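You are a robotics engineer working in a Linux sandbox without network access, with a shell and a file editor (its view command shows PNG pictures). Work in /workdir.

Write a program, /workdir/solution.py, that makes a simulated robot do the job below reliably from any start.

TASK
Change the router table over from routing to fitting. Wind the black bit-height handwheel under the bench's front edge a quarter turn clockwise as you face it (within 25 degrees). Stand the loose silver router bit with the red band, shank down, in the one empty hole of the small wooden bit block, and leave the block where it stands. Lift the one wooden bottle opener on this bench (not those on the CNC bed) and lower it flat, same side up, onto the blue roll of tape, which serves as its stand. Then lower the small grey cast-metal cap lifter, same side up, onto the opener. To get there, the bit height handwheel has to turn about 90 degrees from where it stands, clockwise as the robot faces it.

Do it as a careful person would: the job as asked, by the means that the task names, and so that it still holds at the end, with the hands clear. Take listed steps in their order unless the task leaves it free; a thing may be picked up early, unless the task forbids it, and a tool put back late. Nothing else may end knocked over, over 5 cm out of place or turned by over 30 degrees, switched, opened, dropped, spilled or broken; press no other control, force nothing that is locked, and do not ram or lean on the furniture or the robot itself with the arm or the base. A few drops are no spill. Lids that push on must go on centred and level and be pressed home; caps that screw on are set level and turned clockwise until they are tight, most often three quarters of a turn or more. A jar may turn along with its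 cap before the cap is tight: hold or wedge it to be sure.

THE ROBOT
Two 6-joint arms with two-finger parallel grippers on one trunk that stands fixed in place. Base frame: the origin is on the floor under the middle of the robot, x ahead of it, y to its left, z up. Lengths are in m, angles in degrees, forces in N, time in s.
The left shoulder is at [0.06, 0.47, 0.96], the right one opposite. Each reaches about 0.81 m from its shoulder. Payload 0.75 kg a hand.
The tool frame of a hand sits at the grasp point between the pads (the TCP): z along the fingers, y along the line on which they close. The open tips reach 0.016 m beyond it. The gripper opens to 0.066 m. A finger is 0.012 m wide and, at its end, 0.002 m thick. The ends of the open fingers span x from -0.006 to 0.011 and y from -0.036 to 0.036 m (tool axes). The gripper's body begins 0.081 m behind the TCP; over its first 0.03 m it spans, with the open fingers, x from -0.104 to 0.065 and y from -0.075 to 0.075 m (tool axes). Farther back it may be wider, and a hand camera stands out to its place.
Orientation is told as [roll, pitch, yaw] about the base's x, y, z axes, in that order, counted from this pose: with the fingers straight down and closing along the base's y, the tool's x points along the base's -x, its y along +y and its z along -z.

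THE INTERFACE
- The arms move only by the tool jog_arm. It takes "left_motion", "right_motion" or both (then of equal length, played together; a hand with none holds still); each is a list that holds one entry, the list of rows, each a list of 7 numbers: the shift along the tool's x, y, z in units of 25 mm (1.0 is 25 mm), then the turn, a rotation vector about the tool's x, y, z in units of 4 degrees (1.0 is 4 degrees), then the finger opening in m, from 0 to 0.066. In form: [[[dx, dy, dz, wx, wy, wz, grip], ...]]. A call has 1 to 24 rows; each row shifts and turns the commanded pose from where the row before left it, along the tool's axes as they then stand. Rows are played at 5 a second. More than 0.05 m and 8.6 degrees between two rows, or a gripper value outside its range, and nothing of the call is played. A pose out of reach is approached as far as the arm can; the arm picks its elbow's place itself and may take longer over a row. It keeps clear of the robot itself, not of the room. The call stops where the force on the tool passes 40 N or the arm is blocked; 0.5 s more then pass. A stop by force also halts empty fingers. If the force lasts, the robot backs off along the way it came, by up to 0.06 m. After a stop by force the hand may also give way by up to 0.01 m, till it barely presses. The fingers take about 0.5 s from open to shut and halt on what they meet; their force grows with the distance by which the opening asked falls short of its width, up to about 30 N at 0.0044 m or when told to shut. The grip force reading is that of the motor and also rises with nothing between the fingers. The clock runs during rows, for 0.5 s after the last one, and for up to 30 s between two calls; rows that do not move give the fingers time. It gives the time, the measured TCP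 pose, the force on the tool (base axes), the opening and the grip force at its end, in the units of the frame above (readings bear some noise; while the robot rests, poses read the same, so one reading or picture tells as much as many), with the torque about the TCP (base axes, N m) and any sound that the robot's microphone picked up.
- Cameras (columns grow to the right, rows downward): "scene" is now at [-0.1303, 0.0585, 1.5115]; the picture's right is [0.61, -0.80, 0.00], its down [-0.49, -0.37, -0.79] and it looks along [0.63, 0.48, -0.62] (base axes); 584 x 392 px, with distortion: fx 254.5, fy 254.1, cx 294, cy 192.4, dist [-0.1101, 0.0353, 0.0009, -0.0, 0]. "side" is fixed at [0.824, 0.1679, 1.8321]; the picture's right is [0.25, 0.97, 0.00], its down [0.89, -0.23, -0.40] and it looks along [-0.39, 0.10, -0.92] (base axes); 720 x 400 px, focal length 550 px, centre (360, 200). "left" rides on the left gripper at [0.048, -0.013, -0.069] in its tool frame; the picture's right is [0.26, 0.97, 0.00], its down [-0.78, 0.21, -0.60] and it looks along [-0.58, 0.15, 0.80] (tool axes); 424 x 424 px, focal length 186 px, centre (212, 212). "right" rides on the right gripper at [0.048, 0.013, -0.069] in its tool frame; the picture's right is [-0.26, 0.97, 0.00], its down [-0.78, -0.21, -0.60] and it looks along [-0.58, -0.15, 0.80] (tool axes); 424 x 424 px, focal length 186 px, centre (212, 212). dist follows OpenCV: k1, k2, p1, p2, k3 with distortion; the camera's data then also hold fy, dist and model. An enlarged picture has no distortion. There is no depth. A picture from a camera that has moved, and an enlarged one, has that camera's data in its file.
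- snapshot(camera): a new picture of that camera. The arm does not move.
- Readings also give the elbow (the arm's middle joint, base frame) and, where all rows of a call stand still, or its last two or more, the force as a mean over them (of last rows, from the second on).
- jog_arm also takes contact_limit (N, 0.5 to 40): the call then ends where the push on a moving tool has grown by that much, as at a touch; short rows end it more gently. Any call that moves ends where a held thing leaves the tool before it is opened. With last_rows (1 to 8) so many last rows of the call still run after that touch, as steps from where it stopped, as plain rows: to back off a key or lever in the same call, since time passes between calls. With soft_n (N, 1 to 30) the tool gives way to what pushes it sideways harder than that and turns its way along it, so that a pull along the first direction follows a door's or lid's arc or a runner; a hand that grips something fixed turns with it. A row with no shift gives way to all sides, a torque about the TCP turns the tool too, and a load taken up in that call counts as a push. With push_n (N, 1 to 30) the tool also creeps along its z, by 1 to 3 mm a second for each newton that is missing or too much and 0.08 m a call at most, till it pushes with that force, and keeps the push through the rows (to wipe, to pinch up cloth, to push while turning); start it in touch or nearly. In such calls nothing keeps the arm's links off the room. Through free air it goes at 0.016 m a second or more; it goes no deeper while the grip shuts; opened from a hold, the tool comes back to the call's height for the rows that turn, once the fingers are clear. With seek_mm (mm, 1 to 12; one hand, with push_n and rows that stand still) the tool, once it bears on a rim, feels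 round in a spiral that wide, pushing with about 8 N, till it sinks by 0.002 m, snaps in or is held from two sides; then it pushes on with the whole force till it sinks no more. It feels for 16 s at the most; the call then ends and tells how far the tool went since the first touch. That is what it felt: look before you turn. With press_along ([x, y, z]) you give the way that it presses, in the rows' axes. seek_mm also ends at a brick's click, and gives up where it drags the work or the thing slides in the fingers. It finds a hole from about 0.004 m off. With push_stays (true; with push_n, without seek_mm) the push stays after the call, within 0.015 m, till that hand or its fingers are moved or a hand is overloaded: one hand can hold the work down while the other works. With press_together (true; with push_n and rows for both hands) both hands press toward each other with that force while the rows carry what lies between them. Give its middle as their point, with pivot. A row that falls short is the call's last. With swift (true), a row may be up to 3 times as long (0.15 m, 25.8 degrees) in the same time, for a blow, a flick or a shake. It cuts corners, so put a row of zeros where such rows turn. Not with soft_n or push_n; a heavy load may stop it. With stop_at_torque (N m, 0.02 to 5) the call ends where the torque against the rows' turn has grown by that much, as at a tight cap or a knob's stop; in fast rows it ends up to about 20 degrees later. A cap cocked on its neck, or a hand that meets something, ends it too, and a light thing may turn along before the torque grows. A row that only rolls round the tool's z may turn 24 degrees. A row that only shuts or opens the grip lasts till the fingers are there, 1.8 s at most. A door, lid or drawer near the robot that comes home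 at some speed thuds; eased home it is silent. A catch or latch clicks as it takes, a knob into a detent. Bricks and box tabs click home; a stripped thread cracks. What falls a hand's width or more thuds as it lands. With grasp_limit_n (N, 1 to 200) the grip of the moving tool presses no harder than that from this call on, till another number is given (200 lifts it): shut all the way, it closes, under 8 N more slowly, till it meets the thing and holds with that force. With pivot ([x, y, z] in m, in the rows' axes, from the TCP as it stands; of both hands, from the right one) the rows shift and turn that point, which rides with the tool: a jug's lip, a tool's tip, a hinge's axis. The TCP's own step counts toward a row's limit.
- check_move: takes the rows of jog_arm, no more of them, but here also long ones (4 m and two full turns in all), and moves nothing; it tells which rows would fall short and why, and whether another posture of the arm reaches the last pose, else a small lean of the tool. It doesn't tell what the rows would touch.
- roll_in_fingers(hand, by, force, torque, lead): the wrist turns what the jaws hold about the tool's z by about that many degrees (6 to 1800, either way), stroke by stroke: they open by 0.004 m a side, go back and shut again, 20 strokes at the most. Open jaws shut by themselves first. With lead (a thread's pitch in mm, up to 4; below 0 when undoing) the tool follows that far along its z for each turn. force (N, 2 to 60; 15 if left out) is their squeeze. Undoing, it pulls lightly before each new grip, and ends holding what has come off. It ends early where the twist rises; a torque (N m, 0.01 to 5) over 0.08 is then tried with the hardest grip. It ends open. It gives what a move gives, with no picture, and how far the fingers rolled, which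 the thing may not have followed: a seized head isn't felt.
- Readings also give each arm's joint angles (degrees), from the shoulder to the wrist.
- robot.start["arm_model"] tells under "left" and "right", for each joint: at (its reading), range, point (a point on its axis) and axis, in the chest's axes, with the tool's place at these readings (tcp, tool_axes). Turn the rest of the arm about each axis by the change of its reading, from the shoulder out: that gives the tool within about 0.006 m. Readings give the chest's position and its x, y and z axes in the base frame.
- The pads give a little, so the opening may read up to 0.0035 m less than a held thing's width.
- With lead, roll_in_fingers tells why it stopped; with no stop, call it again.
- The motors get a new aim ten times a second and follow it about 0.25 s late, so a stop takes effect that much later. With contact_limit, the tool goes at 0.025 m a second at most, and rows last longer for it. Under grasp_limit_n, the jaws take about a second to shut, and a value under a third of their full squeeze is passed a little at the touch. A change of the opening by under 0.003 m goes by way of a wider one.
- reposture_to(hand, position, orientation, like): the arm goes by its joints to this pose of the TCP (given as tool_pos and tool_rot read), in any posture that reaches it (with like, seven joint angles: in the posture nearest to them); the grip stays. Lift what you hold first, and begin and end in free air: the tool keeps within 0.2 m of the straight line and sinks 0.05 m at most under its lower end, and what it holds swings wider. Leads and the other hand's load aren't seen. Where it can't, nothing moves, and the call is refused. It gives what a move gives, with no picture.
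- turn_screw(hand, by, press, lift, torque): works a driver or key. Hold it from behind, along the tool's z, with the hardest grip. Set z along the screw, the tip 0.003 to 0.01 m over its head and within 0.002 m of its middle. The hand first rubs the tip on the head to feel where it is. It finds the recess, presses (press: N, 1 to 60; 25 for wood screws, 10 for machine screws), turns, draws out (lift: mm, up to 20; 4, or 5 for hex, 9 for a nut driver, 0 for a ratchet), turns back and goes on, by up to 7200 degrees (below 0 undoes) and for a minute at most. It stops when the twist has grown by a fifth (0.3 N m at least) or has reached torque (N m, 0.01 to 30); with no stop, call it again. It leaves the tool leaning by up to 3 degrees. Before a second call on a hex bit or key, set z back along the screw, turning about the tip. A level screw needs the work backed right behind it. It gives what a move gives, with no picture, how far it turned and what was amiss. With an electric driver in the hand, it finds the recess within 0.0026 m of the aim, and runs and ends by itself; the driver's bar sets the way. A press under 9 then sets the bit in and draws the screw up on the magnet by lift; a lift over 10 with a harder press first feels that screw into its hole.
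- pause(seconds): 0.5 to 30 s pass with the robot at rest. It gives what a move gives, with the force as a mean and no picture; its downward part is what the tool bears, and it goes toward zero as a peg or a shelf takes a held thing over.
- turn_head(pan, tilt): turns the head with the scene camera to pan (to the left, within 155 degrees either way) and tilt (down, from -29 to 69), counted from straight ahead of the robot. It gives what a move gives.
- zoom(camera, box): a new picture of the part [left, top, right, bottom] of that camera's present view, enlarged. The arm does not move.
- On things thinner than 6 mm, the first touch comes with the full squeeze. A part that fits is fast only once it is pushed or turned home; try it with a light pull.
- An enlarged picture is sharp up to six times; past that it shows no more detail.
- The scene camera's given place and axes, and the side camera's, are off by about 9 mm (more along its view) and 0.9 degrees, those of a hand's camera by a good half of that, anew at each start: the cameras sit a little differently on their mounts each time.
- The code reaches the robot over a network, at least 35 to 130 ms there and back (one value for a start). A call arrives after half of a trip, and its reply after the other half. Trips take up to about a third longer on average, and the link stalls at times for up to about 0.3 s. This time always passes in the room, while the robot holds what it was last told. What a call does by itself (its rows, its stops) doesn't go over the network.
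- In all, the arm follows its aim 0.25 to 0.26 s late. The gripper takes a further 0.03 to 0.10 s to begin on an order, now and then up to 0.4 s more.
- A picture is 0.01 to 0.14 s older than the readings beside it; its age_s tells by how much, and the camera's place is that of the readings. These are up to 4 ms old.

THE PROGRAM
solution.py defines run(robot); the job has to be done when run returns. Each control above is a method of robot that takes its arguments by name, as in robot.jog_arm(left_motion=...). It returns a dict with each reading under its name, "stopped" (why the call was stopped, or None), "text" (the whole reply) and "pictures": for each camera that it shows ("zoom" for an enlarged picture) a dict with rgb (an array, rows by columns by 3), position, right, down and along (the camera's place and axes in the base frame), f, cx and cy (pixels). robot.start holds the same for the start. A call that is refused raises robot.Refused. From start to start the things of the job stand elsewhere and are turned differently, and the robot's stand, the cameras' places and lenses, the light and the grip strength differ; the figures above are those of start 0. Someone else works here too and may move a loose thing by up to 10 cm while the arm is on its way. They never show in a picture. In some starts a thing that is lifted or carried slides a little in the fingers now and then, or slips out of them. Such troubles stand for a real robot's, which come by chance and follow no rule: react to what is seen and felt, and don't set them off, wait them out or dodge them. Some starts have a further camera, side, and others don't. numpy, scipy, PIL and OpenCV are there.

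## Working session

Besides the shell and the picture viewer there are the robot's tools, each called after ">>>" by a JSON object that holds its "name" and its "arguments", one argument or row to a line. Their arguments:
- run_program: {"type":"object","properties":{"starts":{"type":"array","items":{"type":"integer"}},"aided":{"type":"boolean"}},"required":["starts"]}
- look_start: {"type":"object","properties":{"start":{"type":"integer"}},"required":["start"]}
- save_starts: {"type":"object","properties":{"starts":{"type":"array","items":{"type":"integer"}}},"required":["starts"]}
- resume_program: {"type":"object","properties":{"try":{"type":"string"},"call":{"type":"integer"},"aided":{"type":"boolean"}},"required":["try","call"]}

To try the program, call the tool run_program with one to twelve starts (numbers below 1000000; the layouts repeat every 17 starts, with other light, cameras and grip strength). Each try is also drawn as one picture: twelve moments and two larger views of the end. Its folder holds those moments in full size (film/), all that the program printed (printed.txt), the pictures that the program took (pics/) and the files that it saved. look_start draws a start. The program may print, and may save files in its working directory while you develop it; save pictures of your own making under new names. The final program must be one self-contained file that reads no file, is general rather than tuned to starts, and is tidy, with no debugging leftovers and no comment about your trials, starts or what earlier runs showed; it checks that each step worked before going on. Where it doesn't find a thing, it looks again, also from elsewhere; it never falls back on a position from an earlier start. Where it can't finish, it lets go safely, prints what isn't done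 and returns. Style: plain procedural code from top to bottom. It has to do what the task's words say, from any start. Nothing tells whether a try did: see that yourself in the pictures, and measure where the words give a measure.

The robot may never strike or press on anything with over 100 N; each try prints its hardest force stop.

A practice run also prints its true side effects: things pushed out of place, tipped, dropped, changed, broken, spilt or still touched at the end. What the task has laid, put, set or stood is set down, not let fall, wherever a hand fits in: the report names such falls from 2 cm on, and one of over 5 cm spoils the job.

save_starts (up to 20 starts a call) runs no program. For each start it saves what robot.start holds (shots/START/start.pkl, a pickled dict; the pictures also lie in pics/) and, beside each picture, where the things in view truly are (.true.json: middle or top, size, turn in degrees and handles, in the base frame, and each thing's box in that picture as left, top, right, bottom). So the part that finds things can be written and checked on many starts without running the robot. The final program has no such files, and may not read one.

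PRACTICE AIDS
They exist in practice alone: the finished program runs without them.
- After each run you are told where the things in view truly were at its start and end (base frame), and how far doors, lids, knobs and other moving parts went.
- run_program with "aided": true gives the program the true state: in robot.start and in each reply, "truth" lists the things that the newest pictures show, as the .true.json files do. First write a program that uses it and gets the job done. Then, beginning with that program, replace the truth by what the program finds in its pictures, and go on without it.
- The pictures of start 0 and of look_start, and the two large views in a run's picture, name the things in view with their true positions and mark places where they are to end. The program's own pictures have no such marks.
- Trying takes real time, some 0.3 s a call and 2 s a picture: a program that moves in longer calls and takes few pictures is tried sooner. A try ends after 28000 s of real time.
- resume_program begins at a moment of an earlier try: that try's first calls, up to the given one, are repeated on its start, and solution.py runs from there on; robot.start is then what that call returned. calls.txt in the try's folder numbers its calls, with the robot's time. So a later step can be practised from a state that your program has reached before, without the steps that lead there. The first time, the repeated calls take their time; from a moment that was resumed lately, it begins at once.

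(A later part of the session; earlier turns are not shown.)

```bash
cd /workdir; cat src/h_steps.py
```

```text
# ---------------------------------------------------------------- taking and setting down

PADS_GIVE = 0.001
# Where to look for a thing in the fingers: in its place, slid along the pads, or swung between them.
SLIPS = np.array([rigid(0.007 * way) for way in (0 * X, Z, -Z, X, -X)] + [turn(Y, 12), turn(Y, -12)])


def reach_over(job, arm, pose):
    """Clears the other arm away and brings this one, calibrated, high over the pose."""
    for other in job["arms"]:
        if other is not arm:
            park(other)
    if not calibrate(arm):
        return False
    arm["grip"] = OPEN
    arrived = travel(arm, pose)
    if arrived and not arm["in_step"]:
        get_in_step(arm)
    return arrived


def still_holds(arm):
    return arm["width"] > 0.003


def measure_load(arm, view):
    """Notes how the held thing has slid and turned in the fingers; tells whether it is seen there."""
    name, tool = arm["holds"], tool_pose(arm)
    axes, lever = tool[:3, :3], tool[:3, :3] @ (arm["load"][:3, 3] - FINGERTIP)
    ways = np.block([[axes, np.cross(axes.T, lever).T], [np.zeros((3, 3)), axes]])
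    spread, best = ways * [0.003, 0.001, 0.003, 0.03, 0.07, 0.03], SURE[name]
    for guess in tool @ SLIPS @ arm["load"]:
        score, pose = match(view, name, guess, spread)
        if score > best:
            best, arm["load"] = score, inv(tool) @ pose
        if best > SURE[name] + 0.1:
            break
    keep("load " + name, view, guess=guess, pose=tool @ arm["load"], tool=tool, score=best)  #D
    return best > SURE[name]


def look_at_load(arm):
    if still_holds(arm):
        view = look_from_hand(arm)
        measure_load(arm, zoom(view, (tool_pose(arm) @ arm["load"])[:3, 3], 1.3 * SPAN[arm["holds"]]))


def release(arm):
    """Opens the fingers just clear of what they hold and draws them up from it."""
    arm["holds"] = None
    set_grip(arm, min(OPEN, arm["width"] + PADS_GIVE + LEAVING_GAP))
    move(arm, raised(tool_pose(arm), 0.026), 0.008, within=0.008)


def approach(job, arm, name, grasp):
    """Brings the fingers to just over their place on the thing, if it is still there; tells whether they got there."""
    planned = job["things"][name] @ grasp["pose"]
    if not reach_over(job, arm, planned):
        return False
    move(arm, overhead(arm, planned @ rigid(-0.025 * Z), planned[2, 3] + 0.045), within=0.02)
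    if not confirm(job, look_from_hand(arm), name):
        return False
    arm["grip"] = min(OPEN, grasp["width"] + TAKING_GAP)
    return move(arm, raised(job["things"][name] @ grasp["pose"], SOLIDS[name][-1][2] + 0.004), within=0.0025)


def grip(job, arm, name, grasp):
    """Lowers the fingers round the thing and shuts them; tells whether they have it."""
    move(arm, job["things"][name] @ grasp["pose"], 0.008, within=0.0015, attempts=3)
    set_grip(arm, 0)
    log("gripped", name, arm["width"], arm["reading"][arm["hand"] + "_grasp_force"])  #D
    if abs(arm["width"] + PADS_GIVE - grasp["width"]) > 0.001 + 0.09 * grasp["width"]:
        release(arm)
        return False
    arm.update(holds=name, load=inv(tool_pose(arm)) @ job["things"][name])
    return True


def drag(job, arm, name, grasp, goal):
    """Presses the fingertips lightly on the thing and draws it along the top."""
    poses = raised(line(job["things"][name], goal, 0.005) @ grasp["pose"], -0.006)
    if follow(arm, poses[:1], 0.006):
        follow(arm, poses, 0.006)
    move(arm, raised(tool_pose(arm), 0.03), 0.008, within=0.008)


def lift(arm):
    """Lifts the gripped thing a little and tells whether it sits firmly; if not, it is let down again."""
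    gripped, long = tool_pose(arm), arm["holds"] == "opener"
    move(arm, raised(gripped, 0.026 if long else 0.015), 0.008, within=0.008)
    look_at_load(arm)
    log("lifted", arm["holds"], arm["width"], np.degrees(np.arccos((tool_pose(arm) @ arm["load"])[2, 2])))  #D
    if still_holds(arm) and not (long and (tool_pose(arm) @ arm["load"])[2, 0] < -0.065):
        return True
    if still_holds(arm):
        move(arm, gripped, 0.006, attempts=1)
    release(arm)
    return False


def swivel(job, arm, goal):
    """Turns the gripped opener where it lies, about its wide end."""
    pivot = rigid(OPENER_PIVOT)
    poses = line(job["things"]["opener"] @ pivot, goal @ pivot, 0.005) @ inv(arm["load"] @ pivot)
    follow(arm, raised(poses, 0.003), 0.008)
    job["things"]["opener"] = goal
    release(arm)


def carry(job, arm, goal):
    """Takes the held thing to just over its goal, as low as the things on the way allow."""
    ground, end = obstacles(job, [arm["holds"]]), goal @ inv(arm["load"])
    points = np.vstack([hand_points(arm["width"]), carried(arm["load"], body_of(arm["holds"]))])
    for step in (0.02, 0.012, 0.006):
        poses = [true_pose(arm, joints, arm["errors"]) for joints in np.linspace(arm["joints"], joints_for(arm, end))]
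        heights = []
        for pose in poses:
            beside, above = gaps(ground, carried(pose, points))
            heights.append(pose[2, 3] + 0.018 - min(above[beside < 0.025].min(initial=1), above[0].min()))
        way = np.cumsum([0] + [distance(a, b) for a, b in zip(poses, poses[1:])])
        heights = (np.array(heights) - 0.6 * abs(way - way[:, None])).max(1)
        reach = max(EASY_REACH, *[norm(shoulder_to_wrist(arm, pose)) for pose in (poses[0], end)])
        poses = [at_height(arm, pose, height, reach) for pose, height in zip(poses, heights)]
        if follow(arm, line(tool_pose(arm), poses[0], 0.005) + poses, step) or not still_holds(arm):
            return still_holds(arm)
    return False


def set_down(job, arm, goal):
    """Lowers the held thing onto its goal and lets go when it rests there."""
    look_at_load(arm)
    end = goal @ inv(arm["load"])
    move(arm, raised(end, 0.007), 0.008, within=0.003)
    if still_holds(arm):
        move(arm, raised(end, -0.003), 0.004, within=0.007, attempts=2)
    job["things"][arm["holds"]] = goal
    release(arm)


def put_back(job, arm):
    """Lays what the hand holds back where it was taken from."""
    if arm["holds"] and still_holds(arm):
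        place = job["things"][arm["holds"]]
        carry(job, arm, place)
        set_down(job, arm, place)
    arm["holds"] = None


def fetch(job, needed, plan_for):
    """Takes a thing in hand, after any shifting that its plan asks for first. Gives the arm and the goal."""
    for _ in range(8):
        if not look_around(job, needed):
            continue
        plan = plan_for(job)
        if plan is NO_PLAN:
            break
        way, arm, name, grasp, goal = (plan[key] for key in ("way", "arm", "name", "grasp", "goal"))
        log("PLAN", name, way, plan["merit"], arm["hand"], grasp["tag"], goal[:3, 3], round(bearing(goal[:2, 0])), plan["why"])  #D
        job["tried"] = job["tried"] + [name] if way == "place" else []
        if not approach(job, arm, name, grasp):
            continue
        if way == "drag":
            drag(job, arm, name, grasp, goal)
        elif way == "swivel":
            if grip(job, arm, name, grasp):
                swivel(job, arm, goal)
        elif grip(job, arm, name, grasp) and lift(arm):
            if way == "place":
                return arm, goal
            if carry(job, arm, goal):
                set_down(job, arm, goal)
            put_back(job, arm)
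    return None, None


def bring(job, arm, support, goal):
    """Carries the held thing over its goal, and follows its support if that has been moved. Gives the goal or None."""
    for _ in range(3):
        if comfort(arm, goal @ inv(arm["load"])) == -np.inf or not carry(job, arm, goal):
            break
        before = job["things"][support]
        view = screened(job["scene"], [carried(tool_pose(arm), points) for points in screens_of(arm) + [HAND_BODY]])
        if not confirm(job, view, support):
            seek(job, view, [zoom(view, before[:3, 3], 0.42)], support)
        shift = carried(job["things"][support] @ inv(before), goal[:3, 3]) - goal[:3, 3]
        log("support moved", shift * 1e3)  #D
        goal = rigid(shift) @ goal
        if norm(shift) < 0.01:
            return goal
    return None


# ---------------------------------------------------------------- the handwheel

WHEEL_HUB = np.array([-0.441, -0.24, -0.085])
CRANK = 0.028


def on_wheel(angle, radius):
    """A point in the handle's plane, at an angle counted clockwise from the top."""
    return WHEEL_HUB + carried(turn(X, angle), radius * Z)


def handle_score(view, angle):
    """How clearly the outline of the wheel's handle shows at this angle, from 0 to 1."""
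    handle = rigid(on_wheel(angle, CRANK)) @ turn(Y, -90)
    eye = carried(inv(handle), view["pose"][:3, 3])
    edges = np.vstack([rod_edges(0.0085, -0.016, 0.004, eye, 0.0015),
                       rim_edges(0.006, 0.0077, eye * np.sign(0.0077 - eye[2]), 0.0005)])
    _, offsets, strength = edge_strengths(view, view["pose"], edges_moved(handle, edges), 6)
    nearness = np.exp(-(offsets * norm(eye) / view["f"] / 0.0015) ** 2)
    return (np.minimum(np.nan_to_num(strength) / 0.08, 1) * nearness).max(1).mean()


def wheel_outlooks(job):
    for arm in job["arms"]:
        park(arm)
    yield job["scene"]
    arm = min(job["arms"], key=lambda arm: norm(shoulder_of(arm) - WHEEL_HUB))
    for aside in (0.08, -0.08):
        if reach_over(job, arm, hover_pose(arm, WHEEL_HUB + aside * Y)):
            yield look_from_hand(arm)


def handle_angle(job):
    """Where the wheel's handle stands, seen from the head or else from a hand; None if neither shows it."""
    angles = np.arange(-90, 270, 2)
    for view in wheel_outlooks(job):
        close = zoom(view, WHEEL_HUB, 0.14)
        keep("wheel", close)  #D
        close["light"] = np.sqrt(close["light"])
        scores = [handle_score(close, angle) for angle in angles]
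        log("wheel", angles[np.argmax(scores)], max(scores))  #D
        if max(scores) > 0.8:
            return angles[np.argmax(scores)]
    return None


def winding_path(attitude, start, end):
    """Tool poses that come down beside the handle and lead it round with the fingertips behind it."""
    tip = attitude @ rigid(0.004 * Z - FINGERTIP)
    arc = [rigid(on_wheel(angle - 26, np.interp(angle, (0, 90), (CRANK - 0.003, CRANK + 0.002)))) @ tip
           for angle in np.linspace(start, end, 10)]
    beside = rigid(carried(turn(X, start), 0.012 * Y)) @ arc[0]
    return [beside @ rigid(-0.04 * Z), beside, *arc]


def plan_winding(job, start, end):
    ground = obstacles(job)
    angles = np.array(list(itertools.product(range(-30, 1, 10), range(-40, 6, 5), range(0, 360, 15))))
    paths = np.array([winding_path(turn(X, roll) @ turn(Y, lean) @ turn(Z, yaw) @ FINGERS_DOWN, start, end)
                      for roll, lean, yaw in angles])
    ease = np.array([comfort(arm, paths).min(1) for arm in job["arms"]])
    costs = abs(angles[:, 0] + 10) / 200 + abs(angles[:, 1]) / 300 + (angles[:, 2] % 90 > 0) / 10
    merit, index = best_of(ease, costs, lambda _, i: min(hand_room(ground, pose, 0.004) for pose in paths[i, 1::5]))
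    log("plan wheel", merit, index and (index[0], angles[index[1]]))  #D
    return index and (job["arms"][index[0]], paths[index[1]])


def push_handle(job, arm, path):
    if not reach_over(job, arm, path[0]):
        return
    look_from_hand(arm)
    arm["grip"] = 0.004
    if move(arm, path[0]):
        if move(arm, path[1], 0.012):
            follow(arm, path[2:], 0.006)
        move(arm, tool_pose(arm) @ rigid(-0.04 * Z), 0.012, within=0.02)
    travel(arm, path[0])


def wind_wheel(job):
    angle = handle_angle(job)
    if angle is None:
        return
    start = job.setdefault("first_angle", angle)
    plan = wrapped(angle - start) < 85 and plan_winding(job, angle, start + 92)
    if plan:
        push_handle(job, *plan)


def wheel_is_wound(job):
    angle = handle_angle(job) if "first_angle" in job else None
    return angle is not None and 75 < wrapped(angle - job["first_angle"]) < 115


# ---------------------------------------------------------------- the bit

HOVER, PRESS, LET_GO_DEPTH = 0.004, 0.004, 0.015


def plan_bit(job):
    """The bit may stand turned any way, but the hand should not come from where the other bits hide the hole."""
    turns = np.arange(-180, 180, 5)
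    goals = job["things"]["block"] @ rigid(HOLE - LET_GO_DEPTH * Z) @ turn(Z, turns) @ inv(BIT_AXIS)
    return plan_transfer(job, job, "bit", goals, np.interp(abs(turns), (25, 60), (2, 0)))


def band_depth(view, block):
    """How deep the bit stands in the hole, told by the height at which its red band shows over it."""
    mouth = carried(block, HOLE)
    toward = carried(turn(Z, bearing(view["pose"][:3, 3] - mouth)), X)
    depths = np.arange(-0.01, HOLE_DEPTH + 0.008, 0.0005)
    strip = (mouth + np.pi / 4 * BAND_RADIUS * toward + ((BAND_LOW + BAND_HIGH) / 2 - depths)[:, None, None] * Z
             + np.linspace(-0.005, 0.005, 20)[:, None] * np.cross(Z, toward))
    red = np.convolve(redness(sample(view["light"], project(view, strip)), view["white"]).mean(1), [0.1] * 10, "same")
    log("  band", red.max(), depths[red.argmax()])  #D
    return depths[red.argmax()] if red.max() > 0.15 else -np.inf


def tip_over_hole(arm, block):
    return (inv(block) @ tool_pose(arm) @ arm["load"] @ BIT_AXIS)[:3, 3] - HOLE


def sight_block(arm, guess):
    """The block's pose as this hand sees it past the held bit, or None; and how deep the bit shows in it."""
    close = zoom(look_from_hand(arm), carried(guess, HOLE + 0.005 * Z), 0.11)
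    bit = carried(tool_pose(arm) @ arm["load"] @ BIT_AXIS, prism_points(circle(0, 0, SHANK_RADIUS), 0, BAND_HIGH))
    spread = np.diag([0.003, 0.003, 0.001, 0.002, 0.002, 0.03])
    score, block = match(screened(close, [bit]), "block", levelled(guess), spread)
    keep("sight", close, guess=guess, pose=block)  #D
    if score < SURE["block"] or not still_holds(arm):
        return None, 0
    if tip_over_hole(arm, block)[2] > -0.0003:
        measure_load(arm, close)
    return block, band_depth(close, block)


def insert(job, arm, goal):
    """Aims the shank at the hole and lowers it lightly, again and again until it sinks in; tells whether it did."""
    block, aim, height, before = job["things"]["block"], np.zeros(3), 2 * HOVER, np.inf
    at_mouth = raised(inv(block) @ goal, LET_GO_DEPTH)
    for _ in range(60):
        pose = block @ rigid(aim + height * Z) @ at_mouth @ inv(arm["load"])
        move(arm, pose, 0.003, attempts=1)
        block, depth = sight_block(arm, block)
        if block is None:
            break
        tip = tip_over_hole(arm, block)
        log("TIP", height, tip * 1e3, np.degrees((inv(block) @ tool_pose(arm) @ arm["load"] @ BIT_AXIS)[:2, 2]), "aim", aim[:2] * 1e3, "depth", depth)  #D
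        if min(depth, -tip[2]) > LET_GO_DEPTH - 0.004:
            return True
        if height > 0:
            if norm(tip - aim - height * Z) > 0.002:
                adjust_trim(arm)
            height = -PRESS if norm(tip[:2]) < 0.003 and tip[2] < 0.007 else HOVER
        elif tip[2] < min(-0.0015, before - 0.001) and depth > -tip[2] - 0.005:
            height = max(tip[2] - 0.008, -LET_GO_DEPTH)
        else:
            aim, height = np.clip(aim - 0.5 * tip * [1, 1, 0], -0.002, 0.002), HOVER
        before = tip[2]
    return False


def seat_bit(job):
    arm, goal = fetch(job, ["bit", "block"], plan_bit)
    if arm is None:
        return
    goal = bring(job, arm, "block", goal)
    if goal is not None and insert(job, arm, goal):
        release(arm)
        del job["things"]["bit"]
    put_back(job, arm)
    park(arm)


def bit_is_seated(job):
    if not look_around(job, ["block"]):
        return False
    close = zoom(job["scene"], carried(job["things"]["block"], HOLE), SPAN["bit"])
    keep("seated", close)  #D
    return band_depth(close, job["things"]["block"]) > HOLE_DEPTH - 0.004


# ---------------------------------------------------------------- the stack

TURNS = np.arange(-180, 180, 10)


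def poses_at(place, thing):
    return rigid(place) @ turn(Z, bearing(thing[:2, 0]) + TURNS)


def plan_lifter(job, later=None):
    things = (later or job)["things"]
    goals = poses_at(things["opener"][:3, 3] + OPENER_HEIGHT * Z, things["lifter"])
    return plan_transfer(job, later or job, "lifter", goals, abs(TURNS) / 400)


def plan_opener(job):
    """A plan for the opener, or first for laying the cap lifter aside if the opener would then be in its way."""
    things = job["things"]
    goals = poses_at(things["tape"][:3, 3] + TAPE_HEIGHT * Z, things["opener"])
    room = np.maximum(body_room(obstacles(job, ["opener", "tape"]), "opener", goals, 0.05), -5)
    plan = plan_transfer(job, job, "opener", goals, abs(TURNS) / 400 + 0.4 * (1 - room))
    if plan["way"] == "place" and "lifter" in things:
        later = dict(job, things=dict(things, opener=plan["goal"]))
        early = plan_lifter(job, later)
        if early["way"] != "place" and early["merit"] > plan_lifter(later)["merit"] + 0.3:
            return early
    return plan


def stack(job, name, support, plan_for):
    arm, goal = fetch(job, [name, support], plan_for)
    if arm is None:
        return
    goal = bring(job, arm, support, goal)
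    if goal is not None:
        keep("s hover " + name, zoom(job["scene"], goal[:3, 3], 0.3), things=dict(job["things"]), pose=tool_pose(arm) @ arm["load"])  #D
        set_down(job, arm, goal)
    put_back(job, arm)
    park(arm)


def lies_on(job, name, support):
    if not look_around(job, [name]) or support not in job["things"]:
        return False
    offset = (job["things"][name] - job["things"][support])[:3, 3]
    return offset[2] > 0.01 and norm(offset[:2]) < 0.03


def lay_opener(job):
    stack(job, "opener", "tape", plan_opener)


def opener_is_laid(job):
    return lies_on(job, "opener", "tape")


def lay_lifter(job):
    stack(job, "lifter", "opener", plan_lifter)


def lifter_is_laid(job):
    return lies_on(job, "lifter", "opener")


# ---------------------------------------------------------------- the job

STEPS = [("winding the handwheel a quarter turn", wind_wheel, wheel_is_wound),
         ("standing the bit in the block", seat_bit, bit_is_seated),
         ("laying the opener on the tape", lay_opener, opener_is_laid),
         ("laying the cap lifter on the opener", lay_lifter, lifter_is_laid)]


def carry_out(job, attempt, is_done):
    for _ in range(4):
        attempt(job)
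        if is_done(job):
            return True
    return False


def work(job):
    """Takes the steps in order as long as each is seen to have worked; gives those that a last look finds undone."""
    for arm in job["arms"]:
        park(arm)
    if not find_table(job):
        return STEPS
    look_around(job, list(SOLIDS))
    for _, attempt, is_done in STEPS:
        if not carry_out(job, attempt, is_done):
            break
    return [(words, attempt, is_done) for words, attempt, is_done in STEPS if not is_done(job)]


def run(robot):
    robot = Spy(robot)  #D
    things, undone = {}, STEPS
    job = dict(robot=robot, things=things, tried=[], arms=[new_arm(robot, hand, things) for hand in SIDE])
    try:
        undone = work(job)
    except robot.Refused as refusal:
        print("The robot refused a call:", refusal)
    for arm in job["arms"]:
        try:
            put_back(job, arm)
            park(arm)
        except robot.Refused as refusal:
            print("The", arm["hand"], "hand could not be cleared away:", refusal)
    print("Not seen done: " + "; ".join(words for words, _, _ in undone) if undone else "The job is done.")
```

```bash
cd /workdir; cat src/a_geom.py src/b_motion.py src/e_things.py
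```

```text
import functools
import itertools

import cv2
import numpy as np
from scipy.ndimage import gaussian_filter1d, maximum_filter1d
from scipy.spatial.transform import Rotation

inv = np.linalg.inv
norm = np.linalg.norm
X, Y, Z = np.eye(3)


# ---------------------------------------------------------------- geometry

def rigid(place=(0, 0, 0), rotation=(0, 0, 0)):
    """A 4x4 pose from a place and a rotation vector in radians."""
    pose = np.eye(4)
    pose[:3, :3] = cv2.Rodrigues(np.array(rotation, float))[0]
    pose[:3, 3] = place
    return pose


def turn(axis, degrees):
    """A turn about a unit axis; an array of angles gives an array of turns."""
    x, y, z = axis
    cross = np.array([[0, -z, y, 0], [z, 0, -x, 0], [-y, x, 0, 0], [0, 0, 0, 0]])
    angle = np.radians(np.asarray(degrees, float))[..., None, None]
    return np.eye(4) + np.sin(angle) * cross + (1 - np.cos(angle)) * (cross @ cross)


def nudged(pose, change):
    """The pose shifted by change[:3] and turned about its own origin by change[3:6]."""
    result = rigid(rotation=change[3:6]) @ pose
    result[:3, 3] = pose[:3, 3] + change[:3]
    return result


def rotation_of(pose):
    return Rotation.from_matrix(pose[:3, :3]).as_rotvec()


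def carried(pose, points):
    return np.asarray(points) @ pose[:3, :3].T + pose[:3, 3]


def raised(pose, height):
    return rigid(Z * height) @ pose


def levelled(pose):
    return rigid(pose[:3, 3] * [1, 1, 0]) @ turn(Z, bearing(pose[:2, 0]))


def wrapped(degrees):
    return (degrees + 180) % 360 - 180


def bearing(vector):
    return np.degrees(np.arctan2(vector[1], vector[0]))


def distance(start, end):
    """How far two poses are apart; a turn counts as the arc of a 0.25 m lever."""
    return max(norm(end[:3, 3] - start[:3, 3]), 0.25 * norm(rotation_of(end @ inv(start))))


def line(start, end, step):
    change = np.r_[end[:3, 3] - start[:3, 3], rotation_of(end @ inv(start))]
    count = int(distance(start, end) / step) + 1
    return [nudged(start, change * (i + 1) / count) for i in range(count)]


# ---------------------------------------------------------------- the arms

SIDE = {"left": -1, "right": 1}
SHOULDER = {"left": np.array([0.06, 0.47, 0.96]), "right": np.array([0.06, -0.47, 0.96])}
UPPER_ARM, FOREARM, HAND_LENGTH = np.array([0.0595, 0, 0.3]), 0.3, 0.1997
FINGERS_DOWN = turn(Y, 180)
OPEN = 0.066
CAMERA_MOUNT = {"left": rigid((0.0477, -0.0125, -0.069), (-0.5442, -0.4186, 1.264)),
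                "right": rigid((0.0477, 0.0125, -0.069), (-0.4484, -0.583, 1.7588))}
# How far an arm's errors may be off at first, and how much they may change from one look to the next.
FIRST_DOUBT = np.array([0.7, 0.7, 0.7, 2.5, 2.5, 2.5, 0.008, 0.008, 0.005, 0.003, 0.003, 0.01])
FRESH_DOUBT = np.array([0.03, 0.03, 0.03, 0.15, 0.15, 0.15, 0.0006, 0.0006, 0.0006, 0, 0, 0])


def forward(hand, joints):
    side = SIDE[hand]
    elbow = rigid(SHOULDER[hand]) @ turn(Z, side * joints[0]) @ turn(Y, joints[1]) @ rigid(UPPER_ARM)
    wrist = elbow @ turn(Y, joints[2]) @ rigid(Z * FOREARM) @ turn(Z, side * joints[3])
    return wrist @ turn(Y, joints[4]) @ turn(Z, side * joints[5]) @ rigid(Z * HAND_LENGTH)


def inverse(hand, poses):
    """Joint angles for tool poses in the base frame; out of reach, the elbow comes out straight."""
    wrist = poses[..., :3, 3] - HAND_LENGTH * poses[..., :3, 2] - SHOULDER[hand]
    upper, crook = norm(UPPER_ARM), np.arctan2(UPPER_ARM[0], UPPER_ARM[2])
    bend = np.arccos(np.clip(((wrist ** 2).sum(-1) - upper ** 2 - FOREARM ** 2) / (2 * upper * FOREARM), -1, 1))
    lean = (np.arctan2(norm(wrist[..., :2], axis=-1), wrist[..., 2])
            - np.arctan2(FOREARM * np.sin(bend), upper + FOREARM * np.cos(bend)))
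    waist = np.arctan2(wrist[..., 1], wrist[..., 0])
    rest = turn(Y, -np.degrees(lean + bend)) @ turn(Z, -np.degrees(waist)) @ poses
    return np.degrees(np.stack([SIDE[hand] * waist, lean - crook, bend + crook,
                                SIDE[hand] * np.arctan2(rest[..., 1, 2], rest[..., 0, 2]),
                                np.arccos(np.clip(rest[..., 2, 2], -1, 1)),
                                SIDE[hand] * np.arctan2(rest[..., 2, 1], -rest[..., 2, 0])], -1))


def take_reading(arm, reading):
    hand = arm["hand"]
    angles = Rotation.from_euler("xyz", reading[hand + "_tool_rot"], degrees=True)
    arm["joints"] = inverse(hand, rigid(reading[hand + "_tool_pos"], angles.as_rotvec()) @ FINGERS_DOWN)
    arm["width"] = reading[hand + "_grip_width"]


def new_arm(robot, hand, things):
    """All that is known of an arm. Its errors are six joint offsets and a shift and turn of its foot."""
    arm = dict(robot=robot, hand=hand, things=things, base=rigid(-BENCH_HEIGHT * Z), in_step=False, trim=np.zeros(6),
               grip=OPEN, holds=None, mount=CAMERA_MOUNT[hand], errors=np.zeros(12), doubt=np.diag(FIRST_DOUBT ** 2),
               white=np.full(3, 0.6), calibrated=False)
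    take_reading(arm, robot.start)
    arm["command"] = arm["joints"]
    return arm


def true_pose(arm, joints, errors):
    """The tool's pose in the bench frame when its joints read these angles."""
    return nudged(arm["base"], errors[6:]) @ forward(arm["hand"], joints + errors[:6])


def tool_pose(arm):
    return true_pose(arm, arm["joints"], arm["errors"])


def joints_for(arm, poses):
    return inverse(arm["hand"], inv(nudged(arm["base"], arm["errors"][6:])) @ poses) - arm["errors"][:6]


def shoulder_of(arm):
    return carried(arm["base"], SHOULDER[arm["hand"]])


# ---------------------------------------------------------------- moving

ROW_TIME = 0.2
JOINT_LOW = np.array([-173, -100, 14, -173, -103, -173])
JOINT_HIGH = np.array([173, 69, 175, 173, 124, 173])
CREEP_TIME = np.array([8, 35, 6, 0.5, 0.5, 0.5])
EXTRA_SAG = {"bit": 0.02, "opener": 0.2, "lifter": 0.08}
PARKED = np.array([-55.0, -20, 100, 0, 100, 0])
TRAVEL_HEIGHT = 0.13
# With the elbow straighter than this, the joints' friction can read as a blow and stop a move.
STRETCHED, EASY_REACH = 39, 0.583


def with_lead(arm, joints, speed):
    """The command that makes the soft joints pass these angles at this speed, against sag and friction."""
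    lever = carried(turn(Y, joints[1]), UPPER_ARM)[0]
    sag = np.array([0, 0.6 + 2.6 * lever, 0.28, 0, 0.1, 0]) * (1 + EXTRA_SAG.get(arm["holds"], 0))
    rising = np.array([0.1, 0.55 + 1.2 * lever, 0.28, 0.1, 0.1, 0.1])
    falling = np.array([0.1, 0.75 + 3.6 * lever, 0.36, 0.1, 0.1, 0.1])
    return joints - sag + arm["trim"] + np.clip(speed * CREEP_TIME, -falling, rising)


def play(arm, commands, **options):
    """Sends joint commands as rows; tells whether all of them were played."""
    hand = arm["hand"]
    poses = [forward(hand, arm["command"])]
    for command in commands:
        poses += line(poses[-1], forward(hand, command), 0.037)
    for first in range(0, len(poses) - 1, 24):
        part = np.array(poses[first:first + 25])
        rows = [np.r_[step[:3, 3] / 0.025, np.degrees(rotation_of(step)) / 4, arm["grip"]].round(7).tolist()
                for step in inv(part[:-1]) @ part[1:]]
        reading = arm["robot"].jog_arm(**{hand + "_motion": [rows]}, **options)
        take_reading(arm, reading)
        arm["reading"] = reading  #D
        if reading["stopped"] or "short" in reading["text"] or distance(part[-1], forward(hand, arm["joints"])) > 0.06:
            log("STOP", arm["joints"], distance(part[-1], forward(hand, arm["joints"])), reading["text"].splitlines()[-1])  #D
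            arm.update(command=arm["joints"], in_step=False)
            return False
    arm["command"] = commands[-1]
    return True


def joint_path(arm, poses):
    """The joint angles along the poses, without jumps and within the joints' ranges."""
    path = np.unwrap(np.vstack([arm["joints"], joints_for(arm, poses)]), period=360, axis=0)
    return np.clip(path[1:], JOINT_LOW, JOINT_HIGH)


def paced(hand, path, step):
    """The joint path cut into rows of at most step metres, gentle at its ends and where the elbow is stretched."""
    poses = [forward(hand, joints) for joints in path]
    lengths = np.array([distance(a, b) for a, b in zip(poses, poses[1:])])
    strain = 14 * abs(np.diff(path[:, 2])) / np.maximum(path[1:, 2] - 11, 10)
    clock = np.r_[0, np.cumsum(np.maximum(lengths / step, strain) + 1e-6)]
    count = int(clock[-1]) + 1
    rates = np.convolve(np.ones(count), np.ones(1 + int(lengths.sum() / count / 0.009)))
    ticks = np.r_[0, np.cumsum(rates)] * clock[-1] / rates.sum()
    return np.column_stack([np.interp(ticks, clock, angles) for angles in path.T])


def follow(arm, poses, step):
    """Leads the tool along the poses and leaves the joints at rest without strain."""
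    path = paced(arm["hand"], np.vstack([arm["joints"], joint_path(arm, poses)]), step)
    speeds = np.diff(path, axis=0) / ROW_TIME * (len(path) - 1) / (len(path) + 3)
    commands = [with_lead(arm, joints, speed) for joints, speed in zip(path, [speeds[0], *speeds])]
    played = play(arm, commands + commands[-1:] * 3 + [with_lead(arm, path[-1], 0)])
    arm["shortfall"] = path[-1] - arm["joints"]
    record("follow", arm["hand"], path[0], path[-1], speeds[-1], commands[-1], arm["joints"], arm["width"], arm["holds"], arm["trim"].copy(), len(path))  #D
    return played


def adjust_trim(arm):
    """Adds to later commands half of what the joints fell short in the last move."""
    arm["trim"] = np.clip(arm["trim"] + 0.5 * arm["shortfall"], -1, 1)


def move(arm, pose, step=0.02, within=0.003, attempts=4):
    """Goes straight to the pose and corrects what the joints fall short, unless held up; tells whether it got there."""
    trim, miss = arm["trim"], np.inf
    for _ in range(attempts):
        if miss < np.inf:
            adjust_trim(arm)
        if not follow(arm, line(tool_pose(arm), pose, 0.005), step):
            if arm["joints"][2] > STRETCHED:
                break
            step, miss = step / 2, np.inf
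            continue
        before, miss = miss, norm(tool_pose(arm)[:3, 3] - pose[:3, 3])
        log("  move", arm["hand"], pose[:3, 3], "miss", (tool_pose(arm)[:3, 3] - pose[:3, 3]) * 1e3, arm["trim"][:3])  #D
        if miss < within:
            return distance(tool_pose(arm), pose) < within + 0.02
        if miss > max(0.006, 0.8 * before):
            break
    arm["trim"] = trim
    return False


def set_grip(arm, opening, **options):
    arm["grip"] = float(opening)
    play(arm, [arm["command"]] * 3, **options)


def shoulder_to_wrist(arm, pose):
    return carried(pose, -HAND_LENGTH * Z) - shoulder_of(arm)


def at_height(arm, pose, height, reach):
    """The pose brought to the height, and drawn toward the shoulder until the wrist is within the reach."""
    pose = raised(pose, height - pose[2, 3])
    wrist = shoulder_to_wrist(arm, pose)
    excess = max(0, 1 - np.sqrt(reach ** 2 - wrist[2] ** 2) / norm(wrist[:2]))
    return rigid(-excess * wrist * [1, 1, 0]) @ pose


def overhead(arm, pose, height=TRAVEL_HEIGHT):
    return at_height(arm, pose, max(height, pose[2, 3]), EASY_REACH)


def swing(arm, joints):
    """Rises clear of the bench and goes to the posture joint by joint, without dipping on the way."""
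    for step in (0.032, 0.02, 0.012):
        rise = line(tool_pose(arm), overhead(arm, tool_pose(arm)), 0.01)
        poses = [true_pose(arm, between, arm["errors"]) for between in np.linspace(joint_path(arm, rise)[-1], joints)]
        heights = np.linspace(poses[0][2, 3], poses[-1][2, 3])
        if follow(arm, rise + [overhead(arm, pose, height) for pose, height in zip(poses, heights)], step):
            return True
    return False


def travel(arm, pose):
    return swing(arm, joints_for(arm, overhead(arm, pose)))


def get_in_step(arm):
    """Rows count from the robot's own last command; a move to an absolute pose makes that known again."""
    pose = forward(arm["hand"], arm["command"])
    angles = Rotation.from_matrix((pose @ FINGERS_DOWN)[:3, :3]).as_euler("xyz", degrees=True)
    try:
        take_reading(arm, arm["robot"].reposture_to(hand=arm["hand"], position=pose[:3, 3].tolist(),
                                                    orientation=angles.tolist(),
                                                    like=np.insert(arm["command"], 2, 0).tolist()))
        arm.update(in_step=True, trim=np.zeros(6))
    except arm["robot"].Refused as refusal:
        print("The arm carries on from its readings:", refusal)


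def park(arm):
    """Swings the arm out of the view; tells whether it moved. A stretched arm first folds joint by joint."""
    if arm["joints"][2] < STRETCHED and tool_pose(arm)[2, 3] > TRAVEL_HEIGHT:
        for change in ([0, -15, 0, 0, 15, 0], [0, 0, 22, 0, -22, 0]):
            follow(arm, [true_pose(arm, arm["joints"] + change, arm["errors"])], 0.03)
    moved = abs(arm["joints"] - PARKED).max() > 6 and swing(arm, PARKED)
    if moved and not arm["in_step"]:
        get_in_step(arm)
    return moved


# ---------------------------------------------------------------- the things

def rectangle(x_low, x_high, y_low, y_high):
    return np.array([(x_low, y_low), (x_high, y_low), (x_high, y_high), (x_low, y_high)])


def circle(x, y, radius, count=24):
    angles = np.linspace(0, 2 * np.pi, count, endpoint=False)
    return np.c_[x + radius * np.cos(angles), y + radius * np.sin(angles)]


def level(outline, height):
    return np.c_[outline, np.full(len(outline), height)]


# A thing's frame has its origin on the ground under its middle. Outlines run counterclockwise.
SHANK_RADIUS, CHAMFER, BAND_RADIUS, BAND_LOW, BAND_HIGH = 0.0032, 0.0007, 0.0033, 0.034, 0.039
BIT_AXIS = rigid((-0.032, 0, 0.0032)) @ turn(Y, 88)  # from the shank's tip toward the head
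BLOCK_HEIGHT, HOLE_DEPTH, HOLE_RADIUS = 0.03, 0.022, 0.004
HOLE = np.array([0.036, 0, BLOCK_HEIGHT])
TAPE_HEIGHT, OPENER_HEIGHT = 0.025, 0.019
OPENER_SIDE = np.array([(-1397, 87), (-1382, 229), (-1325, 325), (-1223, 339), (-1159, 312), (-1023, 227), (-905, 231),
                        (-521, 271), (-362, 382), (54, 559), (418, 676), (770, 722), (1109, 681), (1284, 580),
                        (1372, 379), (1400, 102)]) / 1e4
OPENER_OUTLINE = np.vstack([OPENER_SIDE * [1, -1], OPENER_SIDE[::-1]])
LIFTER_PLATE = np.array([(0, 335), (-300, 158), (-342, -148), (-245, -330), (245, -330), (342, -148), (300, 158)]) / 1e4
LIFTER_HOOD = rectangle(-0.0202, 0.0202, 0.0008, 0.0185)
# Each thing as upright prisms: outline, foot and top.
SOLIDS = {"tape": [(circle(0, 0, 0.056, 48), 0, TAPE_HEIGHT)],
          "opener": [(OPENER_OUTLINE, 0, OPENER_HEIGHT)],
          "block": [(rectangle(-0.055, 0.055, -0.022, 0.022), 0, BLOCK_HEIGHT),
                    (rectangle(-0.04, 0.016, -0.006, 0.006), BLOCK_HEIGHT, 0.074)],
          "lifter": [(LIFTER_PLATE, 0, 0.0035), (LIFTER_HOOD, 0.0035, 0.022)],
          "bit": [(rectangle(-0.032, 0.032, -0.005, 0.005), 0, 0.01)]}
SEATED_BIT = level(circle(*HOLE[:2], 0.006), 0.074)
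# The bench and what stands on it for good, as outline and top: the fence, the sander, the tins and blocks.
FIXTURES = [(rectangle(FRONT_EDGE, 0.5, -1, 1), -0.007), (rectangle(0.07, 0.5, -1, 1), 0.12),
            (rectangle(-0.09, 0.5, -1, -0.43), 0.15), (rectangle(-0.16, 0.5, 0.74, 1), 0.06)]
PLATFORM = level(rectangle(-0.4, 0.18, -0.6, 0.6), BENCH_HEIGHT + 0.003)


def prism_points(outline, foot, top, spacing=0.012):
    ring = edges_along(level([*outline, outline[0]], 0), EITHER, spacing)[:, :2]
    return np.vstack([level(np.vstack([outline, ring]), height)
                      for height in np.linspace(foot, top, 2 + int((top - foot) / 0.03))])


def body_of(name):
    return np.vstack([prism_points(*solid) for solid in SOLIDS[name]])
```

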